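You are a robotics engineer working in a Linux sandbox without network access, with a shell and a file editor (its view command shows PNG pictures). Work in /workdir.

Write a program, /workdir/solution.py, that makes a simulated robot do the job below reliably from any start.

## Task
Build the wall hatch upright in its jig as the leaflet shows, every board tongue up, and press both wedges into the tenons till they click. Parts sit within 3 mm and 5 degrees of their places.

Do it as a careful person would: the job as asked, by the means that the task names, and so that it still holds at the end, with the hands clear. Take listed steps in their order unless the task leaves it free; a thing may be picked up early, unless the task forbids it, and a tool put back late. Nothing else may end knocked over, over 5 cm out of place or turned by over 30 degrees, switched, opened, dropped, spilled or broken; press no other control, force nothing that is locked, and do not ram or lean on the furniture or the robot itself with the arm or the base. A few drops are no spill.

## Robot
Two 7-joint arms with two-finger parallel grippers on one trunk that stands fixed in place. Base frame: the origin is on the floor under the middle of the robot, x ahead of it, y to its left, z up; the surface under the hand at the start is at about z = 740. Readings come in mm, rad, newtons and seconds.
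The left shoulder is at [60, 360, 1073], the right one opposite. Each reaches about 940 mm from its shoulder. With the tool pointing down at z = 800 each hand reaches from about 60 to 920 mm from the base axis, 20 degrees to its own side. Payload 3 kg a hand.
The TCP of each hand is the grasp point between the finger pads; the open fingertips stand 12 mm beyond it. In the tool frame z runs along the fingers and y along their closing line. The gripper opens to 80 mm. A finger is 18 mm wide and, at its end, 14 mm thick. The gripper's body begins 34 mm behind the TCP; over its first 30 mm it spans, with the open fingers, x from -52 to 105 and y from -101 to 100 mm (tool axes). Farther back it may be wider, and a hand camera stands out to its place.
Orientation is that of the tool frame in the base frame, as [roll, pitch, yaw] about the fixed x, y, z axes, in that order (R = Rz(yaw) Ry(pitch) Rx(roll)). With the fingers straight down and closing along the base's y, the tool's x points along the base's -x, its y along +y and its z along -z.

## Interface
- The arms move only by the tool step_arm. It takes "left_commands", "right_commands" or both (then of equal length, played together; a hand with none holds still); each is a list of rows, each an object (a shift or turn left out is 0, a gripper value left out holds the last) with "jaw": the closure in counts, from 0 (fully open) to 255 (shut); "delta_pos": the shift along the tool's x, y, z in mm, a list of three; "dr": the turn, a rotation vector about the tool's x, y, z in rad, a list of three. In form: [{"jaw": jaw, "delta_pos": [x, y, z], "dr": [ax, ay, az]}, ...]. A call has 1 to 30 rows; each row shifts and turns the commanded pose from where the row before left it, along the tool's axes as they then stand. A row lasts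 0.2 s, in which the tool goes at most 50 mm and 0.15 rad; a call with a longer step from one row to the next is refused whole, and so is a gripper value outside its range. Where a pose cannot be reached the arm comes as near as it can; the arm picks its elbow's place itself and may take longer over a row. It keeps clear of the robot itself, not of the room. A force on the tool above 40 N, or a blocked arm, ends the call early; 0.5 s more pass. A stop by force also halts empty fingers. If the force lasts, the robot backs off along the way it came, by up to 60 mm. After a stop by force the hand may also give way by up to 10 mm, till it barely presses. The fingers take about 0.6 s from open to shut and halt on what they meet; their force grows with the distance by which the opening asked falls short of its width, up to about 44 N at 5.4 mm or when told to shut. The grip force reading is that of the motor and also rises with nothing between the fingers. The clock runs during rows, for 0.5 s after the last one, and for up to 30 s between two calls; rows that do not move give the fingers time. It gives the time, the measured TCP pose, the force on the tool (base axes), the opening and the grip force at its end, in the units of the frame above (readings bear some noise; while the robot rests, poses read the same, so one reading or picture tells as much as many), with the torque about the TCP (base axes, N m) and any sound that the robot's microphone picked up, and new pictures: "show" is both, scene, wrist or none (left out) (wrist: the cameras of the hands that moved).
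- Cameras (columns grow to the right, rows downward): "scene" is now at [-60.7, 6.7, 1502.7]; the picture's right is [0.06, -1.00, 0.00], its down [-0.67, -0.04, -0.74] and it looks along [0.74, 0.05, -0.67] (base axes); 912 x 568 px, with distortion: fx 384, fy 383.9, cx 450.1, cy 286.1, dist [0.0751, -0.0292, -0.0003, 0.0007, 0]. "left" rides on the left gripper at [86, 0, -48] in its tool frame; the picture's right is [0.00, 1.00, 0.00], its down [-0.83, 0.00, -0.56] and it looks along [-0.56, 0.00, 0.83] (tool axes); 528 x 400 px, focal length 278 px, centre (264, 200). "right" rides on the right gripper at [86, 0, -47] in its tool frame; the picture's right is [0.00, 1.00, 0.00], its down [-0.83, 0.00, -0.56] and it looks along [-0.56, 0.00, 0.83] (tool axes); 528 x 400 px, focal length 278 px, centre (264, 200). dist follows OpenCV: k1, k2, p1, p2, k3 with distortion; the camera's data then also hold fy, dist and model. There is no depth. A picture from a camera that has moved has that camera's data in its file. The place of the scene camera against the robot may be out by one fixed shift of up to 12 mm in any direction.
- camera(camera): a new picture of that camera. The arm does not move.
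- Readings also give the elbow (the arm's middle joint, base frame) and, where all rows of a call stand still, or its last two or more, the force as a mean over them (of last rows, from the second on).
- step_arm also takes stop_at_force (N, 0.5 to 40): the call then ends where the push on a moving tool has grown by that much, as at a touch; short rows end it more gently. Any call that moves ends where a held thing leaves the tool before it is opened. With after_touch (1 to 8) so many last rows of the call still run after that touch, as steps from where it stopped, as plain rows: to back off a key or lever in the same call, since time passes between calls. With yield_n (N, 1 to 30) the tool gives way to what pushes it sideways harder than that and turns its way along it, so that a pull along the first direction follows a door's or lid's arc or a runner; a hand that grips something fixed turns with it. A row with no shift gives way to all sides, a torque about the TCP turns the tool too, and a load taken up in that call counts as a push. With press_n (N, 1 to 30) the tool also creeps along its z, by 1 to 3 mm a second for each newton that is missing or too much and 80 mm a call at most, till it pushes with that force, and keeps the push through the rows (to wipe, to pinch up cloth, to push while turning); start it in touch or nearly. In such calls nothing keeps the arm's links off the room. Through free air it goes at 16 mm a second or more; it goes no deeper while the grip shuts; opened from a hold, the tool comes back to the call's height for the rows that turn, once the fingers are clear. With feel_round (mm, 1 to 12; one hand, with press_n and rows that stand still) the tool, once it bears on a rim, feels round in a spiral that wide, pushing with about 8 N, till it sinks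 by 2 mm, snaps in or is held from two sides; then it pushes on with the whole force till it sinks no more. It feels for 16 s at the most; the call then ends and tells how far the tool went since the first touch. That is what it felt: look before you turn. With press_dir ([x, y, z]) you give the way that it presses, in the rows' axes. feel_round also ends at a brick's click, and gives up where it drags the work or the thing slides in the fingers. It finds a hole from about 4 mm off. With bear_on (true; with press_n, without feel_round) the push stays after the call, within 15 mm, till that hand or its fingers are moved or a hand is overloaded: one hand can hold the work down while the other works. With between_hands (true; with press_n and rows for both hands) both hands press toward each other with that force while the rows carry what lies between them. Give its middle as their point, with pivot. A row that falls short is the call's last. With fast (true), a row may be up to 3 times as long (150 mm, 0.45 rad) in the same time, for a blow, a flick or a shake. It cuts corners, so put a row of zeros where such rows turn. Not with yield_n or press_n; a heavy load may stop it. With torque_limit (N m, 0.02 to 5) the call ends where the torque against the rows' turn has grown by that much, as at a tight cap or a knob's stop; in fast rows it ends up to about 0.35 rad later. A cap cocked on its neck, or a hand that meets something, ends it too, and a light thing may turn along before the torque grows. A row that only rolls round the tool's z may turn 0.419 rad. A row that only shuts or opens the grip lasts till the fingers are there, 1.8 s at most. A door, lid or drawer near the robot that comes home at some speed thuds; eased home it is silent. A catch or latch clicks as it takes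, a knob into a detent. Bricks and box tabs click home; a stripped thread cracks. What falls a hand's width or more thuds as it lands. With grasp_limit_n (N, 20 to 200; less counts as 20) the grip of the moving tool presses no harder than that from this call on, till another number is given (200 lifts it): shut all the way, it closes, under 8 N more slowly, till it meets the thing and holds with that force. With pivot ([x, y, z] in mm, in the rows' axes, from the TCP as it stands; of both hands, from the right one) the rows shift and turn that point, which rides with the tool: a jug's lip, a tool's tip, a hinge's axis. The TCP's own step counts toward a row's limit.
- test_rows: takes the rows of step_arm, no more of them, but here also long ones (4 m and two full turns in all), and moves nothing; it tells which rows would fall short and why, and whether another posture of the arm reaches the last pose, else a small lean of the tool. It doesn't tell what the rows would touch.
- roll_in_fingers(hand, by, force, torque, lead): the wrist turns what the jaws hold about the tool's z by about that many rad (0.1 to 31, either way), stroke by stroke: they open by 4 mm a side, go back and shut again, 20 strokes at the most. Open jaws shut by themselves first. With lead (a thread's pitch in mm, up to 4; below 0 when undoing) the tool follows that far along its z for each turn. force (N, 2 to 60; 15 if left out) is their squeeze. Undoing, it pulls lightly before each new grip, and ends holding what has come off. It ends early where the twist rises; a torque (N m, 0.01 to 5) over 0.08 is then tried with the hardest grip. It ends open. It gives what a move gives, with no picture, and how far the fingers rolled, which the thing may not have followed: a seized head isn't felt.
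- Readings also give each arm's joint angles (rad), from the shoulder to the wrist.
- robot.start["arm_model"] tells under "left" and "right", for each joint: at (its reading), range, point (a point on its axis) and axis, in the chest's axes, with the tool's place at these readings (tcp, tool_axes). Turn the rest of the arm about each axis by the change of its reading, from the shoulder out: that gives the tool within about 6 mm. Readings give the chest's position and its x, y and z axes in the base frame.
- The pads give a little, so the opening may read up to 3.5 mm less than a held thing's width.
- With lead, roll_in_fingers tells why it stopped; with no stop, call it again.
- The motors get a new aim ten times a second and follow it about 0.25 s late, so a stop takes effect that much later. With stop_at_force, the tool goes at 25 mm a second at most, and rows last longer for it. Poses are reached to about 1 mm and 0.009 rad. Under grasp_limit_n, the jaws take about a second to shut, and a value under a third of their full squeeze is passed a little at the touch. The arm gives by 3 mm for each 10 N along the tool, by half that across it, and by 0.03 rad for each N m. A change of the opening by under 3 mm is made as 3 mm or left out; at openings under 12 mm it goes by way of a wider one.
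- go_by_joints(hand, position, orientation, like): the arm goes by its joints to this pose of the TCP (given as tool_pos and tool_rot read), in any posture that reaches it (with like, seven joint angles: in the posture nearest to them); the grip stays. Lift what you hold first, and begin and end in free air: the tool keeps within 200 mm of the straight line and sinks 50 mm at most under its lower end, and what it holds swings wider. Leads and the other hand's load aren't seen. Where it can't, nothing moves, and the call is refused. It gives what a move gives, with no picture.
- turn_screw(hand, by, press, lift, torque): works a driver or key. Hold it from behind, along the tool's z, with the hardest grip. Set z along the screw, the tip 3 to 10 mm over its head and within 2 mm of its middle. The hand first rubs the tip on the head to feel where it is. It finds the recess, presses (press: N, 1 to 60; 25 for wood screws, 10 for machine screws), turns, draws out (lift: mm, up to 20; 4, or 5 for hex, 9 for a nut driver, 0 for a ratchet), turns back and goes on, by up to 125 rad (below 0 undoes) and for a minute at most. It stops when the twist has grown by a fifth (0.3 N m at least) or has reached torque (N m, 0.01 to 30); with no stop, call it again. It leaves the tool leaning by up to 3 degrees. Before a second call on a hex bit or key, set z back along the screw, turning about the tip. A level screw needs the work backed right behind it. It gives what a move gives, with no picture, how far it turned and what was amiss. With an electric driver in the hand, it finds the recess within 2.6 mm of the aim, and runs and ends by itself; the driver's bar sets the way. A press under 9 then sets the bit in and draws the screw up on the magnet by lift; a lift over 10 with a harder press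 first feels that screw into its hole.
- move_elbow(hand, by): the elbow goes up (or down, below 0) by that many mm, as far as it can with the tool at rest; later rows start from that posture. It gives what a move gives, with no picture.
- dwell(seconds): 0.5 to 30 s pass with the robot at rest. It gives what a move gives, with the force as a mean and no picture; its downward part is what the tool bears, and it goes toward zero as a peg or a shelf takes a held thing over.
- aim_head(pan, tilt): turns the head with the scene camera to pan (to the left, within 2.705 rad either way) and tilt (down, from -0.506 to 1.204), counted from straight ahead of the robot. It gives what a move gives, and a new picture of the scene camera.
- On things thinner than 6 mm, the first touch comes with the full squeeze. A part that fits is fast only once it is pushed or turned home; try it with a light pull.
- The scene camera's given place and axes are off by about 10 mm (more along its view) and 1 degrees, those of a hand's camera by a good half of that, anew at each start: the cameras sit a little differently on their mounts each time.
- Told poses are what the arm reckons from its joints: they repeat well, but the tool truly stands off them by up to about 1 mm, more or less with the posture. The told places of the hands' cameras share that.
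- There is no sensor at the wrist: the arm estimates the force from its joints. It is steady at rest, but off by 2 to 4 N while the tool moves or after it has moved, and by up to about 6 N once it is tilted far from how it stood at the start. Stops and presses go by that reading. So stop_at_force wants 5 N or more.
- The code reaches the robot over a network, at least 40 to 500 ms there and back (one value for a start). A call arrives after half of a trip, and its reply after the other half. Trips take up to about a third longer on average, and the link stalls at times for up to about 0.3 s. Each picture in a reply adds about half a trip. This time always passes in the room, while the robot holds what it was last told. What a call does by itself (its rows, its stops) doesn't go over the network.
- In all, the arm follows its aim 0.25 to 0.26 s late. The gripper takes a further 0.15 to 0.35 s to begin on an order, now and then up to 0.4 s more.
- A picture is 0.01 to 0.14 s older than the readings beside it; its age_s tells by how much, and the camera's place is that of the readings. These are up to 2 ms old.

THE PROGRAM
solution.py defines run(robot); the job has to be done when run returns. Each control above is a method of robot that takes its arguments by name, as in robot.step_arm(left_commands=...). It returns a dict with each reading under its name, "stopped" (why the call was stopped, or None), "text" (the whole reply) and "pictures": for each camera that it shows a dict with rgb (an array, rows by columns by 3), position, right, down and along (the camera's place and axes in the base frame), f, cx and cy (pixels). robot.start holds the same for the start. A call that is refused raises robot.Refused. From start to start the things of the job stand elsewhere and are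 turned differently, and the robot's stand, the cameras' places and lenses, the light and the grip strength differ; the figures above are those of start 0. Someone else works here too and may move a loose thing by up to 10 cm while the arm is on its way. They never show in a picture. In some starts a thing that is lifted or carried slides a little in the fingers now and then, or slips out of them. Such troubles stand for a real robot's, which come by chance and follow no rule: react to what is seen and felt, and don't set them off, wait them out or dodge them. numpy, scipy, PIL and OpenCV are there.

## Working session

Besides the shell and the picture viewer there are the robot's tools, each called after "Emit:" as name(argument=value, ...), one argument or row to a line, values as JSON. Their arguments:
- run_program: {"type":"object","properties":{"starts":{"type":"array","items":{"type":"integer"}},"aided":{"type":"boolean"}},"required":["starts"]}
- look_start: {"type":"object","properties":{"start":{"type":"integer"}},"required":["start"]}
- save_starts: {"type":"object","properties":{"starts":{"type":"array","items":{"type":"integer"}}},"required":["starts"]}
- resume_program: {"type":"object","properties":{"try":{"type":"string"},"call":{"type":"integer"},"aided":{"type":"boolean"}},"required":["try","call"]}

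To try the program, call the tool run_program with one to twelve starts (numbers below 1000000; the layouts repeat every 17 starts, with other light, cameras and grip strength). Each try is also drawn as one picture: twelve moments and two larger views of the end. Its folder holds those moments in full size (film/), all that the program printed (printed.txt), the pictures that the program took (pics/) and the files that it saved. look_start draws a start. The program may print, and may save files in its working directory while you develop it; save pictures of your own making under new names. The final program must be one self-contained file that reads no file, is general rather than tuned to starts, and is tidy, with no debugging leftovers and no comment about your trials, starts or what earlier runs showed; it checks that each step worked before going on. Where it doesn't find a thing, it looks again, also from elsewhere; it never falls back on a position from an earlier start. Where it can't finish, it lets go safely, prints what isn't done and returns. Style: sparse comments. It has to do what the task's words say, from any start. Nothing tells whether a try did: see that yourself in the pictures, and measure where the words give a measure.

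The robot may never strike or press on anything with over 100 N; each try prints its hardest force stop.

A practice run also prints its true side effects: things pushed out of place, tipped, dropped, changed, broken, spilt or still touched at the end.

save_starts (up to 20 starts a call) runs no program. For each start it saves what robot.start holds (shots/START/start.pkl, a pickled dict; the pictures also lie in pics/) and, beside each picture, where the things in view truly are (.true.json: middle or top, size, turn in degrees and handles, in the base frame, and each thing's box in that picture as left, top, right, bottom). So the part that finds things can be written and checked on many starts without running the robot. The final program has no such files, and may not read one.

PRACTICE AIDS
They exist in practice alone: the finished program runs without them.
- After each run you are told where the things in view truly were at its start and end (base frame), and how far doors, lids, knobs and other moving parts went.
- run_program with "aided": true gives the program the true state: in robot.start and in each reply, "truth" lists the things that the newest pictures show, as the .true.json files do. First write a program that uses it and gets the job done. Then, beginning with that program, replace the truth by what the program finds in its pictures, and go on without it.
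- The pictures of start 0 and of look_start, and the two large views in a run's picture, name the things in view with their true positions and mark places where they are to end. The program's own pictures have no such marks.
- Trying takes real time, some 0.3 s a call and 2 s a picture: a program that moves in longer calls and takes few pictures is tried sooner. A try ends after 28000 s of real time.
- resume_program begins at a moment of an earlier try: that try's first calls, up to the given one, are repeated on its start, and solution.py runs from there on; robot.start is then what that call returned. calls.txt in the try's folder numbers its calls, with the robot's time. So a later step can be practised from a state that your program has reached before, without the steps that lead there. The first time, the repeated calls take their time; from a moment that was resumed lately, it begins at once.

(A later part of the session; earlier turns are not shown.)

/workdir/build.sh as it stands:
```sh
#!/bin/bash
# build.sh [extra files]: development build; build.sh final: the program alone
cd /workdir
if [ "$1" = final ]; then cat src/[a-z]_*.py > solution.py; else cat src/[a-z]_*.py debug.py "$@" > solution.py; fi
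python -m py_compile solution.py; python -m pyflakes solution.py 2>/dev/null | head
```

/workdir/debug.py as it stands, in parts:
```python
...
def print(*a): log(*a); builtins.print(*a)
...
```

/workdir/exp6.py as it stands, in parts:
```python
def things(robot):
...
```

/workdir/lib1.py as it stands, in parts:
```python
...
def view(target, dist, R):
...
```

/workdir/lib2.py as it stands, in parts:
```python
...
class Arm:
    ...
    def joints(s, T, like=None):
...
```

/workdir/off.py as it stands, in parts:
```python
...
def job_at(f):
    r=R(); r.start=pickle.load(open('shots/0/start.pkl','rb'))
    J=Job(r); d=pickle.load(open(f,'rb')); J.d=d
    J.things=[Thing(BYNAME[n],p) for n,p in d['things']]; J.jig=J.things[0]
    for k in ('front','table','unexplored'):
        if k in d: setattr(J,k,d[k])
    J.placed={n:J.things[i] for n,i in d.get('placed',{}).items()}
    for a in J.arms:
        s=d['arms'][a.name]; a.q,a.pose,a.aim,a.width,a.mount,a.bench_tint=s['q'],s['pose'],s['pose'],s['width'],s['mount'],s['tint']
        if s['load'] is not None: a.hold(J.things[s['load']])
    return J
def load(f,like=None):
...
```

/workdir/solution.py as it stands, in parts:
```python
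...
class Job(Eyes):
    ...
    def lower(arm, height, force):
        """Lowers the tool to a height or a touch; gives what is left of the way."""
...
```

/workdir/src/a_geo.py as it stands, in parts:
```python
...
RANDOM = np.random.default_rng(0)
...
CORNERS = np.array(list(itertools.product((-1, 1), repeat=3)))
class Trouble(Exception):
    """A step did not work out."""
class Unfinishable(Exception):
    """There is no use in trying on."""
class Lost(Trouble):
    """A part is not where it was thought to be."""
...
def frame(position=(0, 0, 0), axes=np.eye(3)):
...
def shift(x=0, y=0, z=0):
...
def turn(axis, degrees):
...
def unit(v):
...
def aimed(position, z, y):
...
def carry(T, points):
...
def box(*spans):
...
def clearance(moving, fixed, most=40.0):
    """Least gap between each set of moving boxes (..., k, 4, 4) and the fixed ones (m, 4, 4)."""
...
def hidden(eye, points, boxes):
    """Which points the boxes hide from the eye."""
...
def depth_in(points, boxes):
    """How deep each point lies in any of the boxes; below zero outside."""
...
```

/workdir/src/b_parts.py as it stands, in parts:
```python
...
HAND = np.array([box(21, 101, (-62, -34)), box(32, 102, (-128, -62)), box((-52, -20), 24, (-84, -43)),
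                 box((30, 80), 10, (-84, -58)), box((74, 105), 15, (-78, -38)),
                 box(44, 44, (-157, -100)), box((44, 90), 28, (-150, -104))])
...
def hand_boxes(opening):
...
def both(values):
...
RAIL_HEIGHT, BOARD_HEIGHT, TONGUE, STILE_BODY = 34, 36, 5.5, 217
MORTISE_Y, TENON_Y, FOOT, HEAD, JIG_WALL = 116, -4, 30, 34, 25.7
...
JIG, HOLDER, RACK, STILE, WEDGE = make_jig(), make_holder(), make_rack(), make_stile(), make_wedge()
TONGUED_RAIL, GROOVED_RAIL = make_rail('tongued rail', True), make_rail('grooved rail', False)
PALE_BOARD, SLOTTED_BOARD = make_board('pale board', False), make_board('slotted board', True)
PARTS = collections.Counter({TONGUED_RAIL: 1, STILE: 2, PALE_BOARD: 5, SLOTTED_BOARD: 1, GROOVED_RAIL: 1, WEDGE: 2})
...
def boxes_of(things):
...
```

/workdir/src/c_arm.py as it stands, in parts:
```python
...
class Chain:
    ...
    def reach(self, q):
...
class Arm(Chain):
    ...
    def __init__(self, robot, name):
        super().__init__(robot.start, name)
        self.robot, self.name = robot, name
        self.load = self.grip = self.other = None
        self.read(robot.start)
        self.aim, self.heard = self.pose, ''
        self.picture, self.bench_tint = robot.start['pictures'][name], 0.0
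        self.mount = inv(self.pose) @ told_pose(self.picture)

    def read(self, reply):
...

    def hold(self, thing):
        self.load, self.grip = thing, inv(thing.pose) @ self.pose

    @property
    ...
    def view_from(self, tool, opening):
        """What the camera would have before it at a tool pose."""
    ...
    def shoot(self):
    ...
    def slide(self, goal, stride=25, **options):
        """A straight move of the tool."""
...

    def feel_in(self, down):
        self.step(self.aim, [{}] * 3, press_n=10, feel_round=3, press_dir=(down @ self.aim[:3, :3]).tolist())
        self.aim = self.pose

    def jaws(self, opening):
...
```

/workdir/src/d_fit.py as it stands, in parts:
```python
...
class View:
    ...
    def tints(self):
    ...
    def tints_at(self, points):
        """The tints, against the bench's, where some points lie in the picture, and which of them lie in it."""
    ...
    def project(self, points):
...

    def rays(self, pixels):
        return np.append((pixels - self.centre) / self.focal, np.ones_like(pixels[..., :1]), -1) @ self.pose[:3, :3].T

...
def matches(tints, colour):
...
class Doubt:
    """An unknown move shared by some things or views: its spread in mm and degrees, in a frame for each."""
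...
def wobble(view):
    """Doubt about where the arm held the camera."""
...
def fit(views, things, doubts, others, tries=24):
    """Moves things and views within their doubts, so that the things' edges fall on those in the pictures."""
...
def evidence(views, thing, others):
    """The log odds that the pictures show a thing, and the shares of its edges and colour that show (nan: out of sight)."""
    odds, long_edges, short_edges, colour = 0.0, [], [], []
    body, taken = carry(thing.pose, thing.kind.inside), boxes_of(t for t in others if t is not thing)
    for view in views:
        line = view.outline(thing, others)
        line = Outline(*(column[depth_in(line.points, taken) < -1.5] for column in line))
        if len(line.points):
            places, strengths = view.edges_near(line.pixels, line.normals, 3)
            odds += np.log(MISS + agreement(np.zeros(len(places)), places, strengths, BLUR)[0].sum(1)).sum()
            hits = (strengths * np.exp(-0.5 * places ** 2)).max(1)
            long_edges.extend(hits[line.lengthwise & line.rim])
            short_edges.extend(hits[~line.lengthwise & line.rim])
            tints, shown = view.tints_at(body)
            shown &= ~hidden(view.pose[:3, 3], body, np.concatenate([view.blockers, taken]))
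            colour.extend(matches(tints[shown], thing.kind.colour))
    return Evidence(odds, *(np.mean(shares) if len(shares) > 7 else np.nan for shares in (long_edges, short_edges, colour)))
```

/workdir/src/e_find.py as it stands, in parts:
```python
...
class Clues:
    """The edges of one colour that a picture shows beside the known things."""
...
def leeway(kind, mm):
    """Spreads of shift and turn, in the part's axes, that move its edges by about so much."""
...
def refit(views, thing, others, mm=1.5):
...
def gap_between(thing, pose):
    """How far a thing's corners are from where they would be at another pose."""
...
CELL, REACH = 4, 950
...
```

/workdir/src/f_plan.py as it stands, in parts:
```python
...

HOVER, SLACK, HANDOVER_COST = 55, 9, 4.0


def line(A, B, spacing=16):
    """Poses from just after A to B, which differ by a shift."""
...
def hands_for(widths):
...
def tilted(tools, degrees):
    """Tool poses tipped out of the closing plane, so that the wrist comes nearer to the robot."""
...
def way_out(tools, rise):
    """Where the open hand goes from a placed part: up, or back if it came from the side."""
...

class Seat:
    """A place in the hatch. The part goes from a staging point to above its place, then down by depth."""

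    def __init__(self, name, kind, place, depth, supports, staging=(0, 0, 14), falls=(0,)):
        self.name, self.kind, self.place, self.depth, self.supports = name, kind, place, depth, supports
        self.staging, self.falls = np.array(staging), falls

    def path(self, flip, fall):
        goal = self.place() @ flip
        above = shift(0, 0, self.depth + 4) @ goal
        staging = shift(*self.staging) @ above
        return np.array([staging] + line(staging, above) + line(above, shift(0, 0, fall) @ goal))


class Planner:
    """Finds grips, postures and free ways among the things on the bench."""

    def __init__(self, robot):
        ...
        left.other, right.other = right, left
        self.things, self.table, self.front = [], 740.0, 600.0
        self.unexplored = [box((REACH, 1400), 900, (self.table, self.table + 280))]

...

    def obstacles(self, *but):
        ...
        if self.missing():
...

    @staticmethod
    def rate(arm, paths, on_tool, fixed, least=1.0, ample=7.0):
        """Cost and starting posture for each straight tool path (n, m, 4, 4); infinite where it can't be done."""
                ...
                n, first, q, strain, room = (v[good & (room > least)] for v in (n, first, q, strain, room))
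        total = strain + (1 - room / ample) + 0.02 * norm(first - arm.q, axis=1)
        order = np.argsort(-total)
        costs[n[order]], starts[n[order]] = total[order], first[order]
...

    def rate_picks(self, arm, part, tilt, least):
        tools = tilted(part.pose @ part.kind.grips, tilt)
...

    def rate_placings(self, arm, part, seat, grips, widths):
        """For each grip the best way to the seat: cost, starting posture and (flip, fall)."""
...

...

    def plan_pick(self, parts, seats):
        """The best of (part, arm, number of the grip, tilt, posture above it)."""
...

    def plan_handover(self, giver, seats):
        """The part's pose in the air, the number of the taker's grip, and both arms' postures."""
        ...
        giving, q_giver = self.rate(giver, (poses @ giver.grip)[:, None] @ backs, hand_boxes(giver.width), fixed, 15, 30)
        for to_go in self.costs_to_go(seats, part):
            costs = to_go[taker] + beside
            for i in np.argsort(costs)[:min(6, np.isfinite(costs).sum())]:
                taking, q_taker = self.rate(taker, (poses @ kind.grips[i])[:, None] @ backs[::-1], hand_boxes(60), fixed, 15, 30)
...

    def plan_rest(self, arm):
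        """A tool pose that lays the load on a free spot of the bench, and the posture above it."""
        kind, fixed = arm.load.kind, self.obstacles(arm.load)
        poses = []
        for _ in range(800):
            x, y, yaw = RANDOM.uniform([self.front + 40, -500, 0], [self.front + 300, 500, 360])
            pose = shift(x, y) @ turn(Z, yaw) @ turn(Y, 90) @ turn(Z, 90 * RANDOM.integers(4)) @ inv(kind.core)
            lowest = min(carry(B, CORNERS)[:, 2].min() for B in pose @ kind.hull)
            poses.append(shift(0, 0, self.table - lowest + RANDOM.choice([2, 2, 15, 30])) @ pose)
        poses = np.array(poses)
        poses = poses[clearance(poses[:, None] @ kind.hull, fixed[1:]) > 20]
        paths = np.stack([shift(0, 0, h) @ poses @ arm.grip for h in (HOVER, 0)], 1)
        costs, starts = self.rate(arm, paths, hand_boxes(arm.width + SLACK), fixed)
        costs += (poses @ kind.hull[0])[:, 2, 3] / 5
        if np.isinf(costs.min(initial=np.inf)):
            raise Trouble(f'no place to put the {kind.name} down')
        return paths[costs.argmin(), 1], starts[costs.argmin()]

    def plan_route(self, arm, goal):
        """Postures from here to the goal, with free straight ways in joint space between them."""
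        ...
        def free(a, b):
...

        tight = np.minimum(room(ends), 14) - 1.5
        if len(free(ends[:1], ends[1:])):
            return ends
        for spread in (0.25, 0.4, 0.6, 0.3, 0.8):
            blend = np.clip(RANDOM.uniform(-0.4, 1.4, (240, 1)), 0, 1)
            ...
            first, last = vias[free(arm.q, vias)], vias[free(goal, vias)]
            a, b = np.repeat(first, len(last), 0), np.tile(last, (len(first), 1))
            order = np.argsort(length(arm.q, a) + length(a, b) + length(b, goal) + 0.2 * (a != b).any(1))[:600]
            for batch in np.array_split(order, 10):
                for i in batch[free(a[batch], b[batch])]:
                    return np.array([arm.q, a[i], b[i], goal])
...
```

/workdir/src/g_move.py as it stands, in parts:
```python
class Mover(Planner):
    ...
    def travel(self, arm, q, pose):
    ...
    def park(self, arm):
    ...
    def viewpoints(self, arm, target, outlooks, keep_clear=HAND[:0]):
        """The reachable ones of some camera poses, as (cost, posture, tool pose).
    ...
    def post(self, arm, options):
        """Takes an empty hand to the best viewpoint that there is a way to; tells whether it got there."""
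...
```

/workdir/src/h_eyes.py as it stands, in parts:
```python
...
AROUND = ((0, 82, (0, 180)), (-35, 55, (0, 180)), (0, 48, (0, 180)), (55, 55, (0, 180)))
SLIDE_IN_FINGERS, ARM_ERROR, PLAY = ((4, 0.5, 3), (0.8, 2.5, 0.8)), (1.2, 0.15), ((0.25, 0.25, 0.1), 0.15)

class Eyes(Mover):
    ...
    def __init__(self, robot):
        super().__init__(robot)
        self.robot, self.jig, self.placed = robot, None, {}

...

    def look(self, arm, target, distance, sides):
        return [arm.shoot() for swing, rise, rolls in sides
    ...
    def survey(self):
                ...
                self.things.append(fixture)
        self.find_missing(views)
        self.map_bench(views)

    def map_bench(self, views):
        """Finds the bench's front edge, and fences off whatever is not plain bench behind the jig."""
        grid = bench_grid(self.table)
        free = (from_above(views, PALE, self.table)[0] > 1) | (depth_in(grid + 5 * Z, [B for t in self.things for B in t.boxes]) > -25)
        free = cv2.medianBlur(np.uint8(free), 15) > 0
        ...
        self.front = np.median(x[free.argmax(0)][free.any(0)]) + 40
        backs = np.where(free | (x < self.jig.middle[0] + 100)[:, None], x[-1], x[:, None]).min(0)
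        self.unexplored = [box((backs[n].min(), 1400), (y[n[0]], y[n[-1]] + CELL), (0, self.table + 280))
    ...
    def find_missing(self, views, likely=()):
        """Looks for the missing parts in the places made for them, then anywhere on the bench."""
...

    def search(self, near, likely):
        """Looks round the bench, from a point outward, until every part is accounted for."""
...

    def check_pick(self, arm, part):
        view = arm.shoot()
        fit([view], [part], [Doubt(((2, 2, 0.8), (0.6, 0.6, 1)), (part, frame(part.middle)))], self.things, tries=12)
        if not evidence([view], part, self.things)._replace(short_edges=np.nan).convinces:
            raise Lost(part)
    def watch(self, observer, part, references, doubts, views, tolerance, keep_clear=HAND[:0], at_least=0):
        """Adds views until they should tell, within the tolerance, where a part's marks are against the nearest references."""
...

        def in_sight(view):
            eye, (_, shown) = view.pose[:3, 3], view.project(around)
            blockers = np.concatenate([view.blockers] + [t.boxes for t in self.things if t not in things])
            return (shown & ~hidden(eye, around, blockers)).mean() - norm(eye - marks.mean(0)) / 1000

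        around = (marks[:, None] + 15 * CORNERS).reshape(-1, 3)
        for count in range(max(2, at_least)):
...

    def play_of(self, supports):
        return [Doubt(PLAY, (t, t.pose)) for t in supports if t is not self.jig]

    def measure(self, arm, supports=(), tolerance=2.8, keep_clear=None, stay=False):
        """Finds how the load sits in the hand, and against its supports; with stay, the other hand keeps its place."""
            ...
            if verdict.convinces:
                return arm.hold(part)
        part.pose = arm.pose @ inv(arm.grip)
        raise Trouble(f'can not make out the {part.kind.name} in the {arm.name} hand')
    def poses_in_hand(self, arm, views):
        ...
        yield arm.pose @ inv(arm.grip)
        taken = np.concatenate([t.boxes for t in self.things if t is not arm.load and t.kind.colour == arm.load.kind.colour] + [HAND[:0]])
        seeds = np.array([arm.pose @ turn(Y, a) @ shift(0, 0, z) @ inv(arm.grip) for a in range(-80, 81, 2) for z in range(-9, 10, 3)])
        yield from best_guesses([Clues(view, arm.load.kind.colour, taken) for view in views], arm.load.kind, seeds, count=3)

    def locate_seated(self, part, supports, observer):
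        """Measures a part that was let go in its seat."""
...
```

```bash
cd /workdir && python - <<'E'
def sub(f, a, b, n=1):
    s=open(f).read(); assert s.count(a)>=1, (f,a); assert n!=1 or s.count(a)==1,(f,a,s.count(a)); open(f,'w').write(s.replace(a,b))
def between(f, a, b, new):
    s=open(f).read(); i=s.index(a); j=s.index(b,i+1) if b else len(s); open(f,'w').write(s[:i]+new+s[j:])
f='src/f_plan.py'
sub(f,"HOVER, SLACK, HANDOVER_COST = 55, 9, 4.0\n","HOVER, SLACK, HANDOVER_COST = 55, 9, 4.0\nTILTS = (0, 7, 11, 15, -12, 22, -24, 33)\n")
between(f,"class Seat:","class Planner:",'''def top_spots(part, points):
    """Where verticals through some points within a part come out on top."""
    return points + Z * (depth_in(points[:, None] + np.arange(300)[:, None] * Z, part.boxes) > 0).sum(1)[:, None]


class Seat:
    """A place in the hatch. The part goes from a staging point to above its place, then down by depth."""

    def __init__(self, name, kind, place, depth, supports, staging=(0, 0, 14), falls=(0,)):
        self.name, self.kind, self.place, self.depth, self.supports = name, kind, place, depth, supports
        self.staging, self.falls, self.misfits = np.array(staging), falls, 0

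    def path(self, flip, fall):
        goal = self.place() @ flip
        above = shift(0, 0, self.depth + 4) @ goal
        staging = shift(*self.staging) @ above
        return np.array([staging] + line(staging, above) + line(above, shift(0, 0, fall) @ goal))

    def home(self, part):
        return min((self.place() @ flip for flip in self.kind.flips), key=lambda pose: norm(pose - part.pose))

    def heights(self, part):
        """How far the part's marks stand above their places."""
        return (carry(part.pose, self.kind.marks) - carry(self.home(part), self.kind.marks))[:, 2]

    def holds(self, part):
        """Whether the part is in the seat, if only part way down."""
        heights = self.heights(part)
        gap = gap_between(part, shift(0, 0, heights.mean()) @ self.place())
        return gap < 8 + min(np.ptp(heights) / 2, 10) and -8 < heights.min() and heights.max() < self.depth - 2


''')
between(f,"        self.things, self.table, self.front = [], 740.0, 600.0","    @staticmethod\n    def rate(",'''        self.things, self.placed, self.setbacks = [], {}, 0
        self.table, self.front, self.sides = 740.0, 600.0, (-400, 400)
        self.unexplored, self.searching = [box((REACH, 1400), 900, (self.table, self.table + 280))], True

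    @property
    def bench(self):
        return box((-400, 1400), 900, (0, self.table))

    def missing(self):
        return PARTS - collections.Counter(t.kind for t in self.things)

    def loose(self, *kinds):
        taken = [*self.placed.values(), *(arm.load for arm in self.arms)]
        return [t for t in self.things if t.kind in (kinds or PARTS) and t not in taken]

    def obstacles(self, *but):
        room = [self.bench, box(80, 80, (0, 1700)), box((1160, 1400), 900, (0, 2000)), *self.unexplored]
        if self.searching:
            room.append(box((self.front - 40, 1400), 900, (0, self.table + 60)))
        return np.concatenate([room, boxes_of(t for t in self.things if t not in but)])

''')
sub(f,"""    @staticmethod
    def rate(arm, paths,""","""    def rate(self, arm, paths,""")
sub(f,"""        total = strain + (1 - room / ample) + 0.02 * norm(first - arm.q, axis=1)
""","""        whim = RANDOM.uniform(0, 0.4 * min(self.setbacks, 5), len(paths))
        total = strain + (1 - room / ample) + 0.02 * norm(first - arm.q, axis=1) + whim[n]
""")
between(f,"    def rate_picks(","    def rate_placings(",'''    def lift_for(self, part):
        """How far a part has to rise to come free."""
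        lifts = np.arange(HOVER, 280, 20)
        gaps = clearance(np.array([shift(0, 0, lift - 10) @ part.boxes for lift in lifts]), self.obstacles(part))
        return lifts[(gaps > -2).argmax()]

    def rate_picks(self, arm, part, tilt, least=1.0):
        kind, lift = part.kind, self.lift_for(part)
        tools = tilted(part.pose @ kind.grips, tilt)
        bites = kind.widths / 2 * abs(np.sin(np.radians(tilt))) <= np.maximum(kind.depths - 7, 0)
        n = np.nonzero(bites & (tools[:, 2, 2] < -0.55))[0]
        paths = np.stack([shift(0, 0, h) @ tools[n] for h in np.linspace(lift, 0, 2 + lift // 20)], 1)
        costs, starts = np.full(len(tools), np.inf), np.zeros((len(tools), 7))
        if len(n):
            hands = hands_for(kind.widths[n] + abs(tilt) / 2)
            costs[n], starts[n] = self.rate(arm, paths, hands, self.obstacles(part), least)
        return costs, starts

''')
between(f,"    def plan_pick(","    def plan_handover(",'''    def plan_pick(self, parts, seats, least=1.0):
        """The best of (part, arm, number of the grip, tilt, posture above it), if there is any."""
        stages = itertools.tee(self.costs_to_go(seats, parts[0]), len(TILTS))
        for tilt, costs_to_go in zip(TILTS, stages):
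            picks = {(part, arm): self.rate_picks(arm, part, tilt, least) for part in parts for arm in self.arms}
            if all(np.isinf(costs).all() for costs, _ in picks.values()):
                continue
            for to_go in costs_to_go:
                part, arm = min(picks, key=lambda k: (picks[k][0] + to_go[k[1]]).min())
                costs = picks[part, arm][0] + to_go[arm]
                if np.isfinite(costs.min()):
                    return part, arm, costs.argmin(), tilt, picks[part, arm][1][costs.argmin()]
        return None

    def plan_press(self, part, points, way):
        """How shut fingertips can bear on a part and go on by way: (arm, posture, path), if they can.

        They come down over one of the points, the earlier the better.
        """
        spots, options = top_spots(part, points), []
        draws = np.array([RANDOM.choice(values, 500) for values in
                          (len(points), range(0, 360, 5), both((0, 10, 20, 35)), both((0, 4, 7)))])
        tools = np.array([frame(spots[i]) @ turn(Z, yaw) @ turn(Y, 180 + lean) @ shift(offset, 0, -12)
                          for i, yaw, lean, offset in draws.T])
        moves = [Z * HOVER, Z * 20, *np.linspace(0 * way, way, 2 + int(norm(way) / 25)), way + Z * 30]
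        paths = np.stack([frame(move) @ tools for move in moves], 1)
        for arm in self.arms:
            costs, starts = self.rate(arm, paths, hand_boxes(0), self.obstacles(part))
            costs += [0.7, 0, 0.04, 0.1] @ abs(draws)
            options.append((costs.min(), arm, starts[costs.argmin()], paths[costs.argmin()]))
        cost, *best = min(options, key=lambda option: option[0])
        return best if np.isfinite(cost) else None

    def drags(self, part):
        """The level moves that a part is free to make, as (cost, way); they cost less the more room they win."""
        fixed, raised = self.obstacles(part), shift(0, 0, 3) @ part.boxes
        tall = fixed[fixed[:, 2, 3] + abs(fixed[:, 2, :3]).sum(1) > part.middle[2]]
        heading, tight = unit(part.pose[:3, :3] @ part.kind.length * [1, 1, 0]), clearance(raised, fixed, 0.0)
        for angle, length in itertools.product(np.arange(0, 360, 22.5), (25, 45, 70, 100, 140, 190, 240)):
            way = carry(turn(Z, angle), heading * length)
            stops = np.array([frame(step) @ raised for step in np.linspace(0 * way, way, length // 5)])
            x, y, _ = part.middle + way
            on_bench = x > self.front + 10 and self.sides[0] < y < self.sides[1]
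            if on_bench and tight > -4 and clearance(stops, fixed, 0.0).min() > tight - 0.5:
                yield length / 100 - clearance(stops[-1], tall, 30.0) / 10 + max(x - REACH + 120, 0) / 40, way

    def plan_nudge(self, parts, seats):
        """A drag of one of the parts, or of a neighbour, that should bring one within grasp: (part, way, press)."""
        *_, to_go = self.costs_to_go(seats, parts[0])

        def helps(moved, way):
            before, moved.pose = moved.pose, frame(0.7 * way) @ moved.pose
            found = any(np.isfinite(self.rate_picks(arm, part, tilt)[0] + to_go[arm]).any()
                        for tilt in (0, 15) for part in parts for arm in self.arms)
            moved.pose = before
            return found

        near = [t for t in self.loose() if clearance(t.boxes, boxes_of(parts)) < 30]
        options = [(cost + 2 * (t not in parts) + RANDOM.uniform(0, 0.3 * self.setbacks), t, way)
                   for t in near for cost, way in self.drags(t)]
        options = [option[1:] for option in sorted(options, key=lambda option: option[0])[:50]]
        for part, way in itertools.chain((option for option in options if helps(*option)), options):
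            along = part.pose[:3, :3] @ (part.kind.length * part.kind.size)
            if press := self.plan_press(part, part.middle + np.outer((0, 0.1, -0.1, 0.25, -0.25), along), way):
                return part, way, press
        return None

''')
sub(f,"""        for to_go in self.costs_to_go(seats, part):
            costs = to_go[taker] + beside
""","""        giving += (poses @ kind.hull[0])[:, :3, 3] @ [-1 / 80, 0, 1 / 150]
        for to_go in self.costs_to_go(seats, part):
            costs = to_go[taker] + beside
""")
between(f,"    def plan_rest(","    def plan_route(",'''    def plan_rest(self, arm):
        """A tool pose that lays the load on a free spot of the bench, and the posture above it."""
        fixed = self.obstacles(arm.load)
        draws = RANDOM.uniform([self.front + 50, self.sides[0], 0, -60], [REACH - 80, self.sides[1], 360, 60], (1500, 4))
        tools = np.array([shift(x, y) @ turn(Z, yaw) @ turn(Y, 180 + lean) for x, y, yaw, lean in draws])
        boxes = tools[:, None] @ arm.on_tool
        tools[:, 2, 3] += self.table + 3 - (boxes[..., 2, 3] - abs(boxes[..., 2, :3]).sum(-1)).min(1)
        loads = tools[:, None] @ inv(arm.grip) @ arm.load.kind.hull
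        paths = np.stack([shift(0, 0, HOVER) @ tools, tools], 1)
        costs, starts = self.rate(arm, paths, hand_boxes(arm.width + SLACK), fixed)
        costs += loads[:, 0, 2, 3] / 5 + 50 * np.exp(-clearance(loads, fixed[1:]).clip(0) / 10)
        if np.isinf(costs.min()):
            raise Trouble(f'no place to put the {arm.load.kind.name} down')
        return tools[costs.argmin()], starts[costs.argmin()]

''')
sub(f,"""        tight = np.minimum(room(ends), 14) - 1.5
""","""        def stride(a, b):
            return length(a, b) + norm((arm.reach(a) - arm.reach(b))[..., :3, 3], axis=-1) / 200

        tight = np.minimum(room(ends), 14) - 1.5
""")
sub(f,"for spread in (0.25, 0.4, 0.6, 0.3, 0.8):","for spread in (0.15, 0.25, 0.4, 0.6, 0.3, 0.8):")
sub(f,"""            a, b = np.repeat(first, len(last), 0), np.tile(last, (len(first), 1))
            order = np.argsort(length(arm.q, a) + length(a, b) + length(b, goal) + 0.2 * (a != b).any(1))[:600]
            for batch in np.array_split(order, 10):
""","""            total = stride(arm.q, first)[:, None] + stride(first[:, None], last) + stride(last, goal)
            a, b = np.repeat(first, len(last), 0), np.tile(last, (len(first), 1))
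            for batch in np.array_split(np.argsort(total.ravel() + 0.2 * (a != b).any(1))[:600], 10):
""")

f='src/c_arm.py'
sub(f,"""    def feel_in(self, down):
        self.step(self.aim, [{}] * 3, press_n=10, feel_round=3, press_dir=(down @ self.aim[:3, :3]).tolist())
        self.aim = self.pose
""","""    def lower(self, height, force):
        \"\"\"Lowers the tool to a height or a touch; gives what is left of the way.\"\"\"
        if self.aim[2, 3] > height:
            self.slide(shift(0, 0, height - self.aim[2, 3]) @ self.aim, stop_at_force=force)
        return self.pose[2, 3] - height

    def bear_down(self, way, force, **options):
        \"\"\"A level move under a steady push down.\"\"\"
        self.slide(frame(way) @ self.aim, stride=6, press_n=force, press_dir=(-self.aim[2, :3]).tolist(), **options)
        self.aim = self.pose

    def feel_in(self):
        self.step(self.aim, [{}] * 3, press_n=10, feel_round=3, press_dir=(-self.aim[2, :3]).tolist())
        self.aim = self.pose
""")
sub(f,"press_dir=(-self.aim[2, :3]).tolist(), **options)","press_dir=(-self.aim[2, :3]).tolist())")
sub(f,"def bear_down(self, way, force, **options):","def bear_down(self, way, force):")

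f='src/h_eyes.py'
sub(f,"SLIDE_IN_FINGERS, ARM_ERROR, PLAY = ((4, 0.5, 3), (0.8, 2.5, 0.8)), (1.2, 0.15), ((0.25, 0.25, 0.1), 0.15)",
"""SLIDE_IN_FINGERS = (4, 0.5, 3), (0.8, 2.5, 0.8)
ARM_ERROR = 1.2, 0.15
PLAY_IN_JIG = (0.4, 0.6, 0.3), (0.05, 0.1, 0.14)""")
between(f,"        self.robot, self.jig, self.placed = robot, None, {}","    def look(",'''        self.robot, self.jig, self.last_seen = robot, None, None

''')
sub(f,"""        self.find_missing(views)
        self.map_bench(views)
""","""        self.find_missing(views)
        self.map_bench(views)
        self.searching, self.last_seen = False, self.jig.middle
""")
sub(f,"depth_in(grid + 5 * Z, [B for t in self.things for B in t.boxes])","depth_in(grid + 5 * Z, boxes_of(self.things))")
sub(f,"""        backs = np.where(""","""        self.sides = np.percentile(y[np.nonzero(free[x < self.jig.middle[0]])[1]], (10, 90))
        backs = np.where(""")
between(f,"    def search(","    def check_pick(",'''    def look_round(self, spot, distance):
        """Pictures of a spot from sides as different as can be had."""
        around, views = spot + 0.2 * distance * CORNERS * [1, 1, 0], []
        arms = [arm for arm in self.arms if (spot - self.jig.middle)[1] * arm.side > -160]

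        def worth(view):
            eye = view.pose[:3, 3]
            novelty = min([0.7] + [norm(eye - other.pose[:3, 3]) / distance for other in views])
            return 2 * novelty + view.shows(around, boxes_of(self.placed.values())).mean() + (eye - spot)[2] / distance / 2

        for arm in arms:
            outlooks = [(distance, RANDOM.uniform(-70, 130), RANDOM.uniform(35, 88), RANDOM.choice([0, 0, 90, 180, 270]))
                        for _ in range(200)]
            found = [(arm.view_from(tool, 80), cost, q, tool) for cost, q, tool in self.viewpoints(arm, spot, outlooks)]
            for _ in range(5 - len(arms)):
                if self.post(arm, [(0.1 * (cost + norm(q - arm.q)) - worth(view), q, tool) for view, cost, q, tool in found]):
                    views.append(arm.shoot())
        return views

    def review(self, views):
        """Corrects the places of the loose parts, and forgets those that are gone."""
        for part in self.loose():
            before = part.pose
            refit(views, part, self.things)
            verdict = evidence(views, part, self.things)
            if verdict.refutes:
                self.things.remove(part)
            elif not verdict.convinces:
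                part.pose = before

    def search(self, seats):
        """Looks for the missing parts, outward from where one was last seen; in full if the seats can't do without."""
        middle, kind = self.jig.middle, seats[0].kind
        near = np.clip(self.last_seen, middle - [150, 500, 0], middle + [120, 500, 0])
        far = [(middle + [x, y, 0], 350) for x in (-100, 120) for y in range(-450, 451, 300)]
        close = [(middle + [x, y, 0], 210) for x in (-120, 30, 150) for y in range(-490, 491, 140)]
        looks = sorted(far + close, key=lambda look: norm(look[0] - near) + (look[1] < 300) * 400 * (kind is not WEDGE))
        likely = [((kind,), seat.place()) for seat in seats]
        self.searching = True
        try:
            for count, (spot, distance) in enumerate([(near, 330), (near, 220), *looks]):
                views = self.look_round(spot, distance)
                if len(views) > 1:
                    self.review(views)
                    self.find_missing(views, likely)
                if not self.missing() or count > 0 and self.loose(kind):
                    return
        finally:
            self.searching = False
        raise Unfinishable(f'can not find the {kind.name}')

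''')
sub(f,"""        view = arm.shoot()
        fit([view], [part], [Doubt(((2, 2, 0.8), (0.6, 0.6, 1)), (part, frame(part.middle)))], self.things, tries=12)
""","""        view, turns = arm.shoot(), np.array([0.6, 0.6, 1]) * (0.7 + 80 / part.kind.size.max())
        fit([view], [part], [Doubt(((2, 2, 0.8), turns), (part, frame(part.middle)))], self.things, tries=12)
""")
between(f,"        def in_sight(view):","        around = (marks",'''        def in_sight(view):
            share = view.shows(around, boxes_of(t for t in self.things if t not in things)).mean()
            return share - norm(view.pose[:3, 3] - marks.mean(0)) / 1000

''')
between(f,"    def play_of(","    def measure(",'''    def play_of(self, supports, *riders):
        """The doubts about placed parts: the whole has play in the jig, and each part in its joints."""
        parts = [t for t in supports if t is not self.jig]
        whole = Doubt(PLAY_IN_JIG, *((t, self.jig.pose) for t in (*parts, *riders)))
        return [whole] + [Doubt(leeway(t.kind, 0.25), (t, t.pose)) for t in parts if t.kind is not TONGUED_RAIL]

''')
sub(f,"""        taken = np.concatenate([t.boxes for t in self.things if t is not arm.load and t.kind.colour == arm.load.kind.colour] + [HAND[:0]])
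""","""        known = [t for t in self.things if t is not arm.load]
""")
sub(f,"[Clues(view, arm.load.kind.colour, taken) for view in views]","[Clues(view, arm.load.kind.colour, known) for view in views]")
between(f,"    def locate_seated(",None,'''    def locate_seated(self, part, supports, observer, looks):
        """Measures a part that was let go in its seat."""
        doubts = [Doubt(((0.6, 0.6, 4), (1.2, 0.6, 0.6)), (part, part.pose @ frame(part.kind.marks.mean(0))))]
        doubts += self.play_of(supports, part)
        views, expected = [], part.pose
        for attempt in range(2):
            self.watch(observer, part, supports, doubts, views, 1.3, observer.other.body, looks + attempt)
            part.pose = expected
            fit(views, [part, *supports], doubts + [wobble(view) for view in views], self.things)
            if evidence(views, part, self.things).convinces:
                return
        raise Lost(part)
''')
sub('src/d_fit.py',"""    def rays(self, pixels):""","""    def shows(self, points, boxes):
        return self.project(points)[1] & ~hidden(self.pose[:3, 3], points, np.concatenate([self.blockers, boxes]))

    def rays(self, pixels):""")
sub('src/d_fit.py',"""            tints, shown = view.tints_at(body)
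            shown &= ~hidden(view.pose[:3, 3], body, np.concatenate([view.blockers, taken]))
            colour.extend(matches(tints[shown], thing.kind.colour))
""","""            colour.extend(matches(view.tints_at(body[view.shows(body, taken)])[0], thing.kind.colour))
""")
E
cat > src/i_job.py <<'E'


# ---------------------------------------------------------------- the job

ENTRY, SEATED, PRESSED_HOME = 12, 2.0, 3.0
GOES_PER_SEAT, GOES_PER_GRIP = 24, 4


def level(pose, like):
    """The pose's place and long axis, upright and heading as the other pose."""
    return aimed(pose[:3, 3], Z, pose[:3, 1] * np.sign(pose[:3, 1] @ like[:3, 1]))


class Job(Eyes):
    def __init__(self, robot):
        super().__init__(robot)
        self.steps = list(self.leaflet())

    def leaflet(self):
        """The leaflet's steps; the seats within one may be filled in any order."""
        placed, stiles = self.placed, ['left stile', 'right stile']

        def on_rail(side):
            offset = shift(0, side * (MORTISE_Y + TENON_Y), RAIL_HEIGHT) @ turn(Z, 90 + 90 * side)
            return lambda: level(placed['bottom rail'].pose, self.jig.pose) @ offset

        def between_stiles(z):
            def place():
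                left, right = (carry(placed[name].pose, [0, TENON_Y, STILE_BODY]) for name in stiles)
                return aimed((left + right) / 2 + Z * z, Z, left - right)
            return place

        def in_tenon(name):
            return lambda: level(placed[name].pose @ shift(0, TENON_Y, STILE_BODY + HEAD - 20), self.jig.pose)

        yield [Seat('bottom rail', TONGUED_RAIL, lambda: self.jig.pose, JIG_WALL, ['jig'])]
        yield [Seat(name, STILE, on_rail(side), FOOT, ['bottom rail', 'jig']) for name, side in zip(stiles, (1, -1))]
        for n, kind in enumerate([PALE_BOARD] * 4 + [SLOTTED_BOARD, PALE_BOARD]):
            depth, falls = STILE_BODY - n * BOARD_HEIGHT, (0, 20, 40) if n < 3 else (0,)
            yield [Seat(f'board {n + 1}', kind, between_stiles(-depth), depth, stiles, (-40, 0, 1), falls)]
        yield [Seat('top rail', GROOVED_RAIL, between_stiles(0), HEAD, stiles)]
        yield [Seat(name.replace('stile', 'wedge'), WEDGE, in_tenon(name), 20, [name, 'top rail'], falls=(0, 6))
               for name in stiles]

    def supports(self, seat):
        return [self.placed.get(name, self.jig) for name in seat.supports]

    def clicked(self):
        return any(sound in arm.heard for arm in self.arms for sound in ('snap', 'click'))

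    def pick(self, seats):
        """Takes a part for the seats, first of all one that lies against the work; gives the arm that holds it."""
        parts, work = self.loose(seats[0].kind), boxes_of([self.jig, *self.placed.values()])
        parts = [part for part in parts if clearance(part.boxes, work) < 10] or parts
        plan = self.plan_pick(parts, seats)
        if not plan and (nudge := self.plan_nudge(parts, seats)):
            self.nudge(*nudge)
        plan = plan or self.plan_pick(parts, seats, least=-3.0)
        if not plan:
            raise Lost(parts[0])
        part, arm, i, tilt, q = plan
        grip, width, above = part.kind.grips[i], part.kind.widths[i], shift(0, 0, self.lift_for(part))
        self.travel(arm, q, above @ tilted(part.pose @ grip, tilt))
        arm.jaws(width + abs(tilt) / 2 + SLACK)
        self.check_pick(arm, part)
        tool = tilted(part.pose @ grip, tilt)
        arm.slide(above @ tool, stride=15)
        arm.slide(tool, stop_at_force=12)
        if norm((arm.pose - tool)[:3, 3]) < 3:
            arm.jaws(0)
            if -3.5 < arm.width - width < 2 + abs(tilt) / 2:
                arm.hold(part, grip)
                arm.heard = arm.other.heard = ''
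                arm.slide(above @ tool, stride=12)
                return arm
            arm.jaws(width + abs(tilt) / 2 + SLACK)
        arm.slide(above @ tool)
        raise Lost(part)

    def nudge(self, part, way, press):
        """Drags a part over the bench with the fingertips, after which it has to be found anew."""
        arm, q, path = press
        arm.jaws(0)
        self.travel(arm, q, path[0])
        if arm.lower(path[2, 2, 3] - 6, 7) > 1:
            arm.bear_down(way, 8)
            part.pose = frame(way) @ part.pose
        arm.slide(shift(0, 0, HOVER) @ arm.aim)
        raise Lost(part)

    def put_down(self, arm):
        tool, q = self.plan_rest(arm)
        self.travel(arm, q, shift(0, 0, HOVER) @ tool)
        arm.lower(tool[2, 3] - 4, 8)
        arm.load = None
        arm.jaws(arm.width + SLACK)
        arm.slide(shift(0, 0, HOVER) @ tool)

    def hand_over(self, giver, seats):
        part, taker = giver.load, giver.other
        pose, i, q_giver, q_taker = self.plan_handover(giver, seats)
        grip, width, back = part.kind.grips[i], part.kind.widths[i], shift(0, 0, -HOVER)
        self.travel(giver, q_giver, pose @ giver.grip)
        self.travel(taker, q_taker, pose @ grip @ back)
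        taker.jaws(width + SLACK + 6)
        self.measure(giver, stay=True)
        tool = part.pose @ grip
        if gap_between(part, pose) > 15:
            return
        taker.slide(tool @ back, stride=15)
        if taker.slide(tool, stop_at_force=12):
            taker.jaws(0)
            if abs(taker.width - width) < 3:
                taker.hold(part, inv(part.pose) @ taker.pose)
                giver.load = None
                giver.jaws(giver.width + SLACK + 6)
                giver.slide(giver.aim @ back)
                return
            taker.jaws(width + SLACK + 6)
        taker.slide(tool @ back)

    def insert(self, arm, seat, q, flip, fall):
        part, staging = arm.load, seat.path(flip, fall)[0]
        self.travel(arm, q, staging @ arm.grip)
        body = arm.boxes(arm.q, arm.on_tool, arm.pose)
        way = [body] + [frame(Z * z - seat.staging) @ body for z in (0, -seat.depth / 2, -seat.depth)]
        self.measure(arm, self.supports(seat), 0.8, np.concatenate(way))
        if gap_between(part, staging) > 8:
            return
        staging, goal = seat.path(flip, fall)[0] @ arm.grip, seat.place() @ flip @ arm.grip
        above = shift(0, 0, seat.depth + 4) @ goal
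        arm.slide(staging, stride=10)
        try:
            if not (arm.slide(above, stop_at_force=10) and self.enter(arm, seat, goal[2, 3], fall)):
                arm.slide(shift(0, 0, above[2, 3] - arm.aim[2, 3]) @ arm.aim, stride=10)
                arm.slide(staging)
                return
            arm.load, part.pose = None, seat.place() @ flip
            arm.jaws(arm.width + SLACK + 3)
        finally:
            if not arm.load:
                arm.slide(way_out(arm.aim, above[2, 3] - arm.aim[2, 3]))
        self.confirm(seat, part, arm.other)

    def enter(self, arm, seat, bottom, fall):
        """Takes the load down into its seat, feeling for the way where it is caught; tells whether to let it go."""
        part, entered = arm.load, bottom + seat.depth - ENTRY
        if arm.lower(entered, 9) > 3:
            arm.feel_in()
            if arm.lower(entered, 9) > 3:
                return False
        if len(part.kind.marks) > 1:
            expected = carry(part.pose, part.kind.marks)
            try:
                self.measure(arm, self.supports(seat), stay=True)
            except Lost:
                raise
            except Trouble:
                return False
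            if (carry(part.pose, part.kind.marks) - expected)[:, 2].max() > 5:
                return False
        if arm.lower(bottom + (fall or -3), 16) + fall > 50:
            return False
        if part.kind is WEDGE and not fall and not self.clicked():
            arm.lower(bottom - 12, 30)
        return True

    def confirm(self, seat, part, observer):
        """Checks that a part sits in its seat, and presses it home where it stands proud. A wedge has to click."""
        for attempt in range(5):
            if part.kind is WEDGE and self.clicked():
                return self.accept(seat, part)
            self.locate_seated(part, self.supports(seat), observer, 1 + bool(attempt))
            heights = seat.heights(part)
            if not seat.holds(part):
                break
            if part.kind is not WEDGE and heights.max() < (SEATED if attempt < 2 else PRESSED_HOME):
                return self.accept(seat, part)
            if 0 < attempt < 4:
                observer = self.press_home(part, part.kind.marks[heights.argmax()], heights.max()) or observer
        seat.misfits += 1
        raise Lost(part)

    def accept(self, seat, part):
        """Books a part as placed; the joints tell where the placed parts are better than the last pictures."""
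        self.placed[seat.name], self.setbacks = part, 0
        for filled in (seat for step in self.steps for seat in step if seat.name in self.placed):
            self.placed[filled.name].pose = filled.home(self.placed[filled.name])

    def press_home(self, part, mark, proud):
        """Presses a part down with shut fingertips, as near to a mark as they get; gives the hand that stayed free."""
        end = part.kind.middle * Z + mark * Y
        points = np.linspace(end * [1, 0.9, 1], part.kind.middle, 5) if len(part.kind.marks) > 1 else end[None]
        if press := self.plan_press(part, carry(part.pose, points), -proud * Z):
            arm, q, path = press
            arm.jaws(0)
            self.travel(arm, q, path[0])
            arm.lower(path[-2, 2, 3] - 12, 30 if part.kind is WEDGE else 18)
            arm.slide(path[0])
            return arm.other
        return None

    def advance(self, seats):
        """One go at getting a part nearer to one of the seats."""
        arm = next((arm for arm in self.arms if arm.load), None)
        if not arm:
            if self.missing():
                self.search(seats)
            for seat, part in itertools.product(seats, self.loose(seats[0].kind)):
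                if seat.holds(part) and seat.misfits < 2:
                    return self.confirm(seat, part, self.arms[int(part.middle[1] < 0)])
            arm = self.pick(seats)
            for seat in seats:
                seat.misfits = 0
        part, arm.goes = arm.load, arm.goes + 1
        if arm.goes > GOES_PER_GRIP:
            self.put_down(arm)
            raise Lost(part)
        self.measure(arm)
        options = [(seat, *self.rate_placings(arm, part, seat, arm.grip[None], [arm.width])) for seat in seats]
        seat, costs, starts, ways = min(options, key=lambda option: option[1][0])
        if np.isfinite(costs[0]):
            return self.insert(arm, seat, starts[0], *ways[0])
        return self.hand_over(arm, seats)

    def fill(self, step):
        """Keeps at one step of the leaflet until its seats are filled."""
        reason = 'it does not go in'
        for go in itertools.count():
            seats = [seat for seat in step if seat.name not in self.placed]
            if not seats:
                return
            if go == GOES_PER_SEAT * len(step):
                raise Unfinishable(f'gave up on the {seats[0].name}: {reason}')
            try:
                self.advance(seats)
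            except Trouble as trouble:
                reason = trouble
                self.setbacks += 1
                if isinstance(trouble, Lost):
                    self.last_seen = trouble.thing.middle
                    self.things.remove(trouble.thing)

    def let_go(self):
        """Puts down what the hands still hold and takes them clear."""
        for arm in self.arms:
            with contextlib.suppress(Trouble):
                if arm.load:
                    self.put_down(arm)
        for arm in self.arms:
            with contextlib.suppress(Trouble):
                self.park(arm)


def run(robot):
    job = Job(robot)
    try:
        job.survey()
        for step in job.steps:
            job.fill(step)
    except (Trouble, Unfinishable, robot.Refused) as reason:
        undone = [seat.name for step in job.steps for seat in step if seat.name not in job.placed]
        print(f'Stopped, {reason}. Not done: {", ".join(undone)}.')
    else:
        print('The hatch is built and both wedges have clicked.')
    job.let_go()
E
python - <<'E'
def sub(f, a, b, n=1):
    s=open(f).read(); assert s.count(a)>=1, (f,a); assert n!=1 or s.count(a)==1,(f,a,s.count(a)); open(f,'w').write(s.replace(a,b))
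f='/workdir/src/c_arm.py'
sub(f,"""    def hold(self, thing):
        self.load, self.grip = thing, inv(thing.pose) @ self.pose
""","""    def hold(self, thing, grip):
        self.load, self.grip, self.goes = thing, grip, 0
""")
sub(f,"self.aim, self.heard = self.pose, ''","self.aim, self.heard, self.goes = self.pose, '', 0")
sub('/workdir/src/h_eyes.py',"""                return arm.hold(part)
""","""                arm.grip = inv(part.pose) @ arm.pose
                return
""")
sub('/workdir/off.py',"a.hold(J.things[s['load']])","a.hold(J.things[s['load']],inv(J.things[s['load']].pose)@a.pose)")
sub('/workdir/off.py',"    for k in ('front','table','unexplored'):","    J.searching=False; J.sides=(-480,480); J.last_seen=J.jig.middle\n    for k in ('front','table','unexplored','sides'):")
sub('/workdir/off.py',"    J.placed={n:J.things[i] for n,i in d.get('placed',{}).items()}","    J.placed.update({n:J.things[i] for n,i in d.get('placed',{}).items()})")
E
cd /workdir; ./build.sh final
```

```text
(no output)
```

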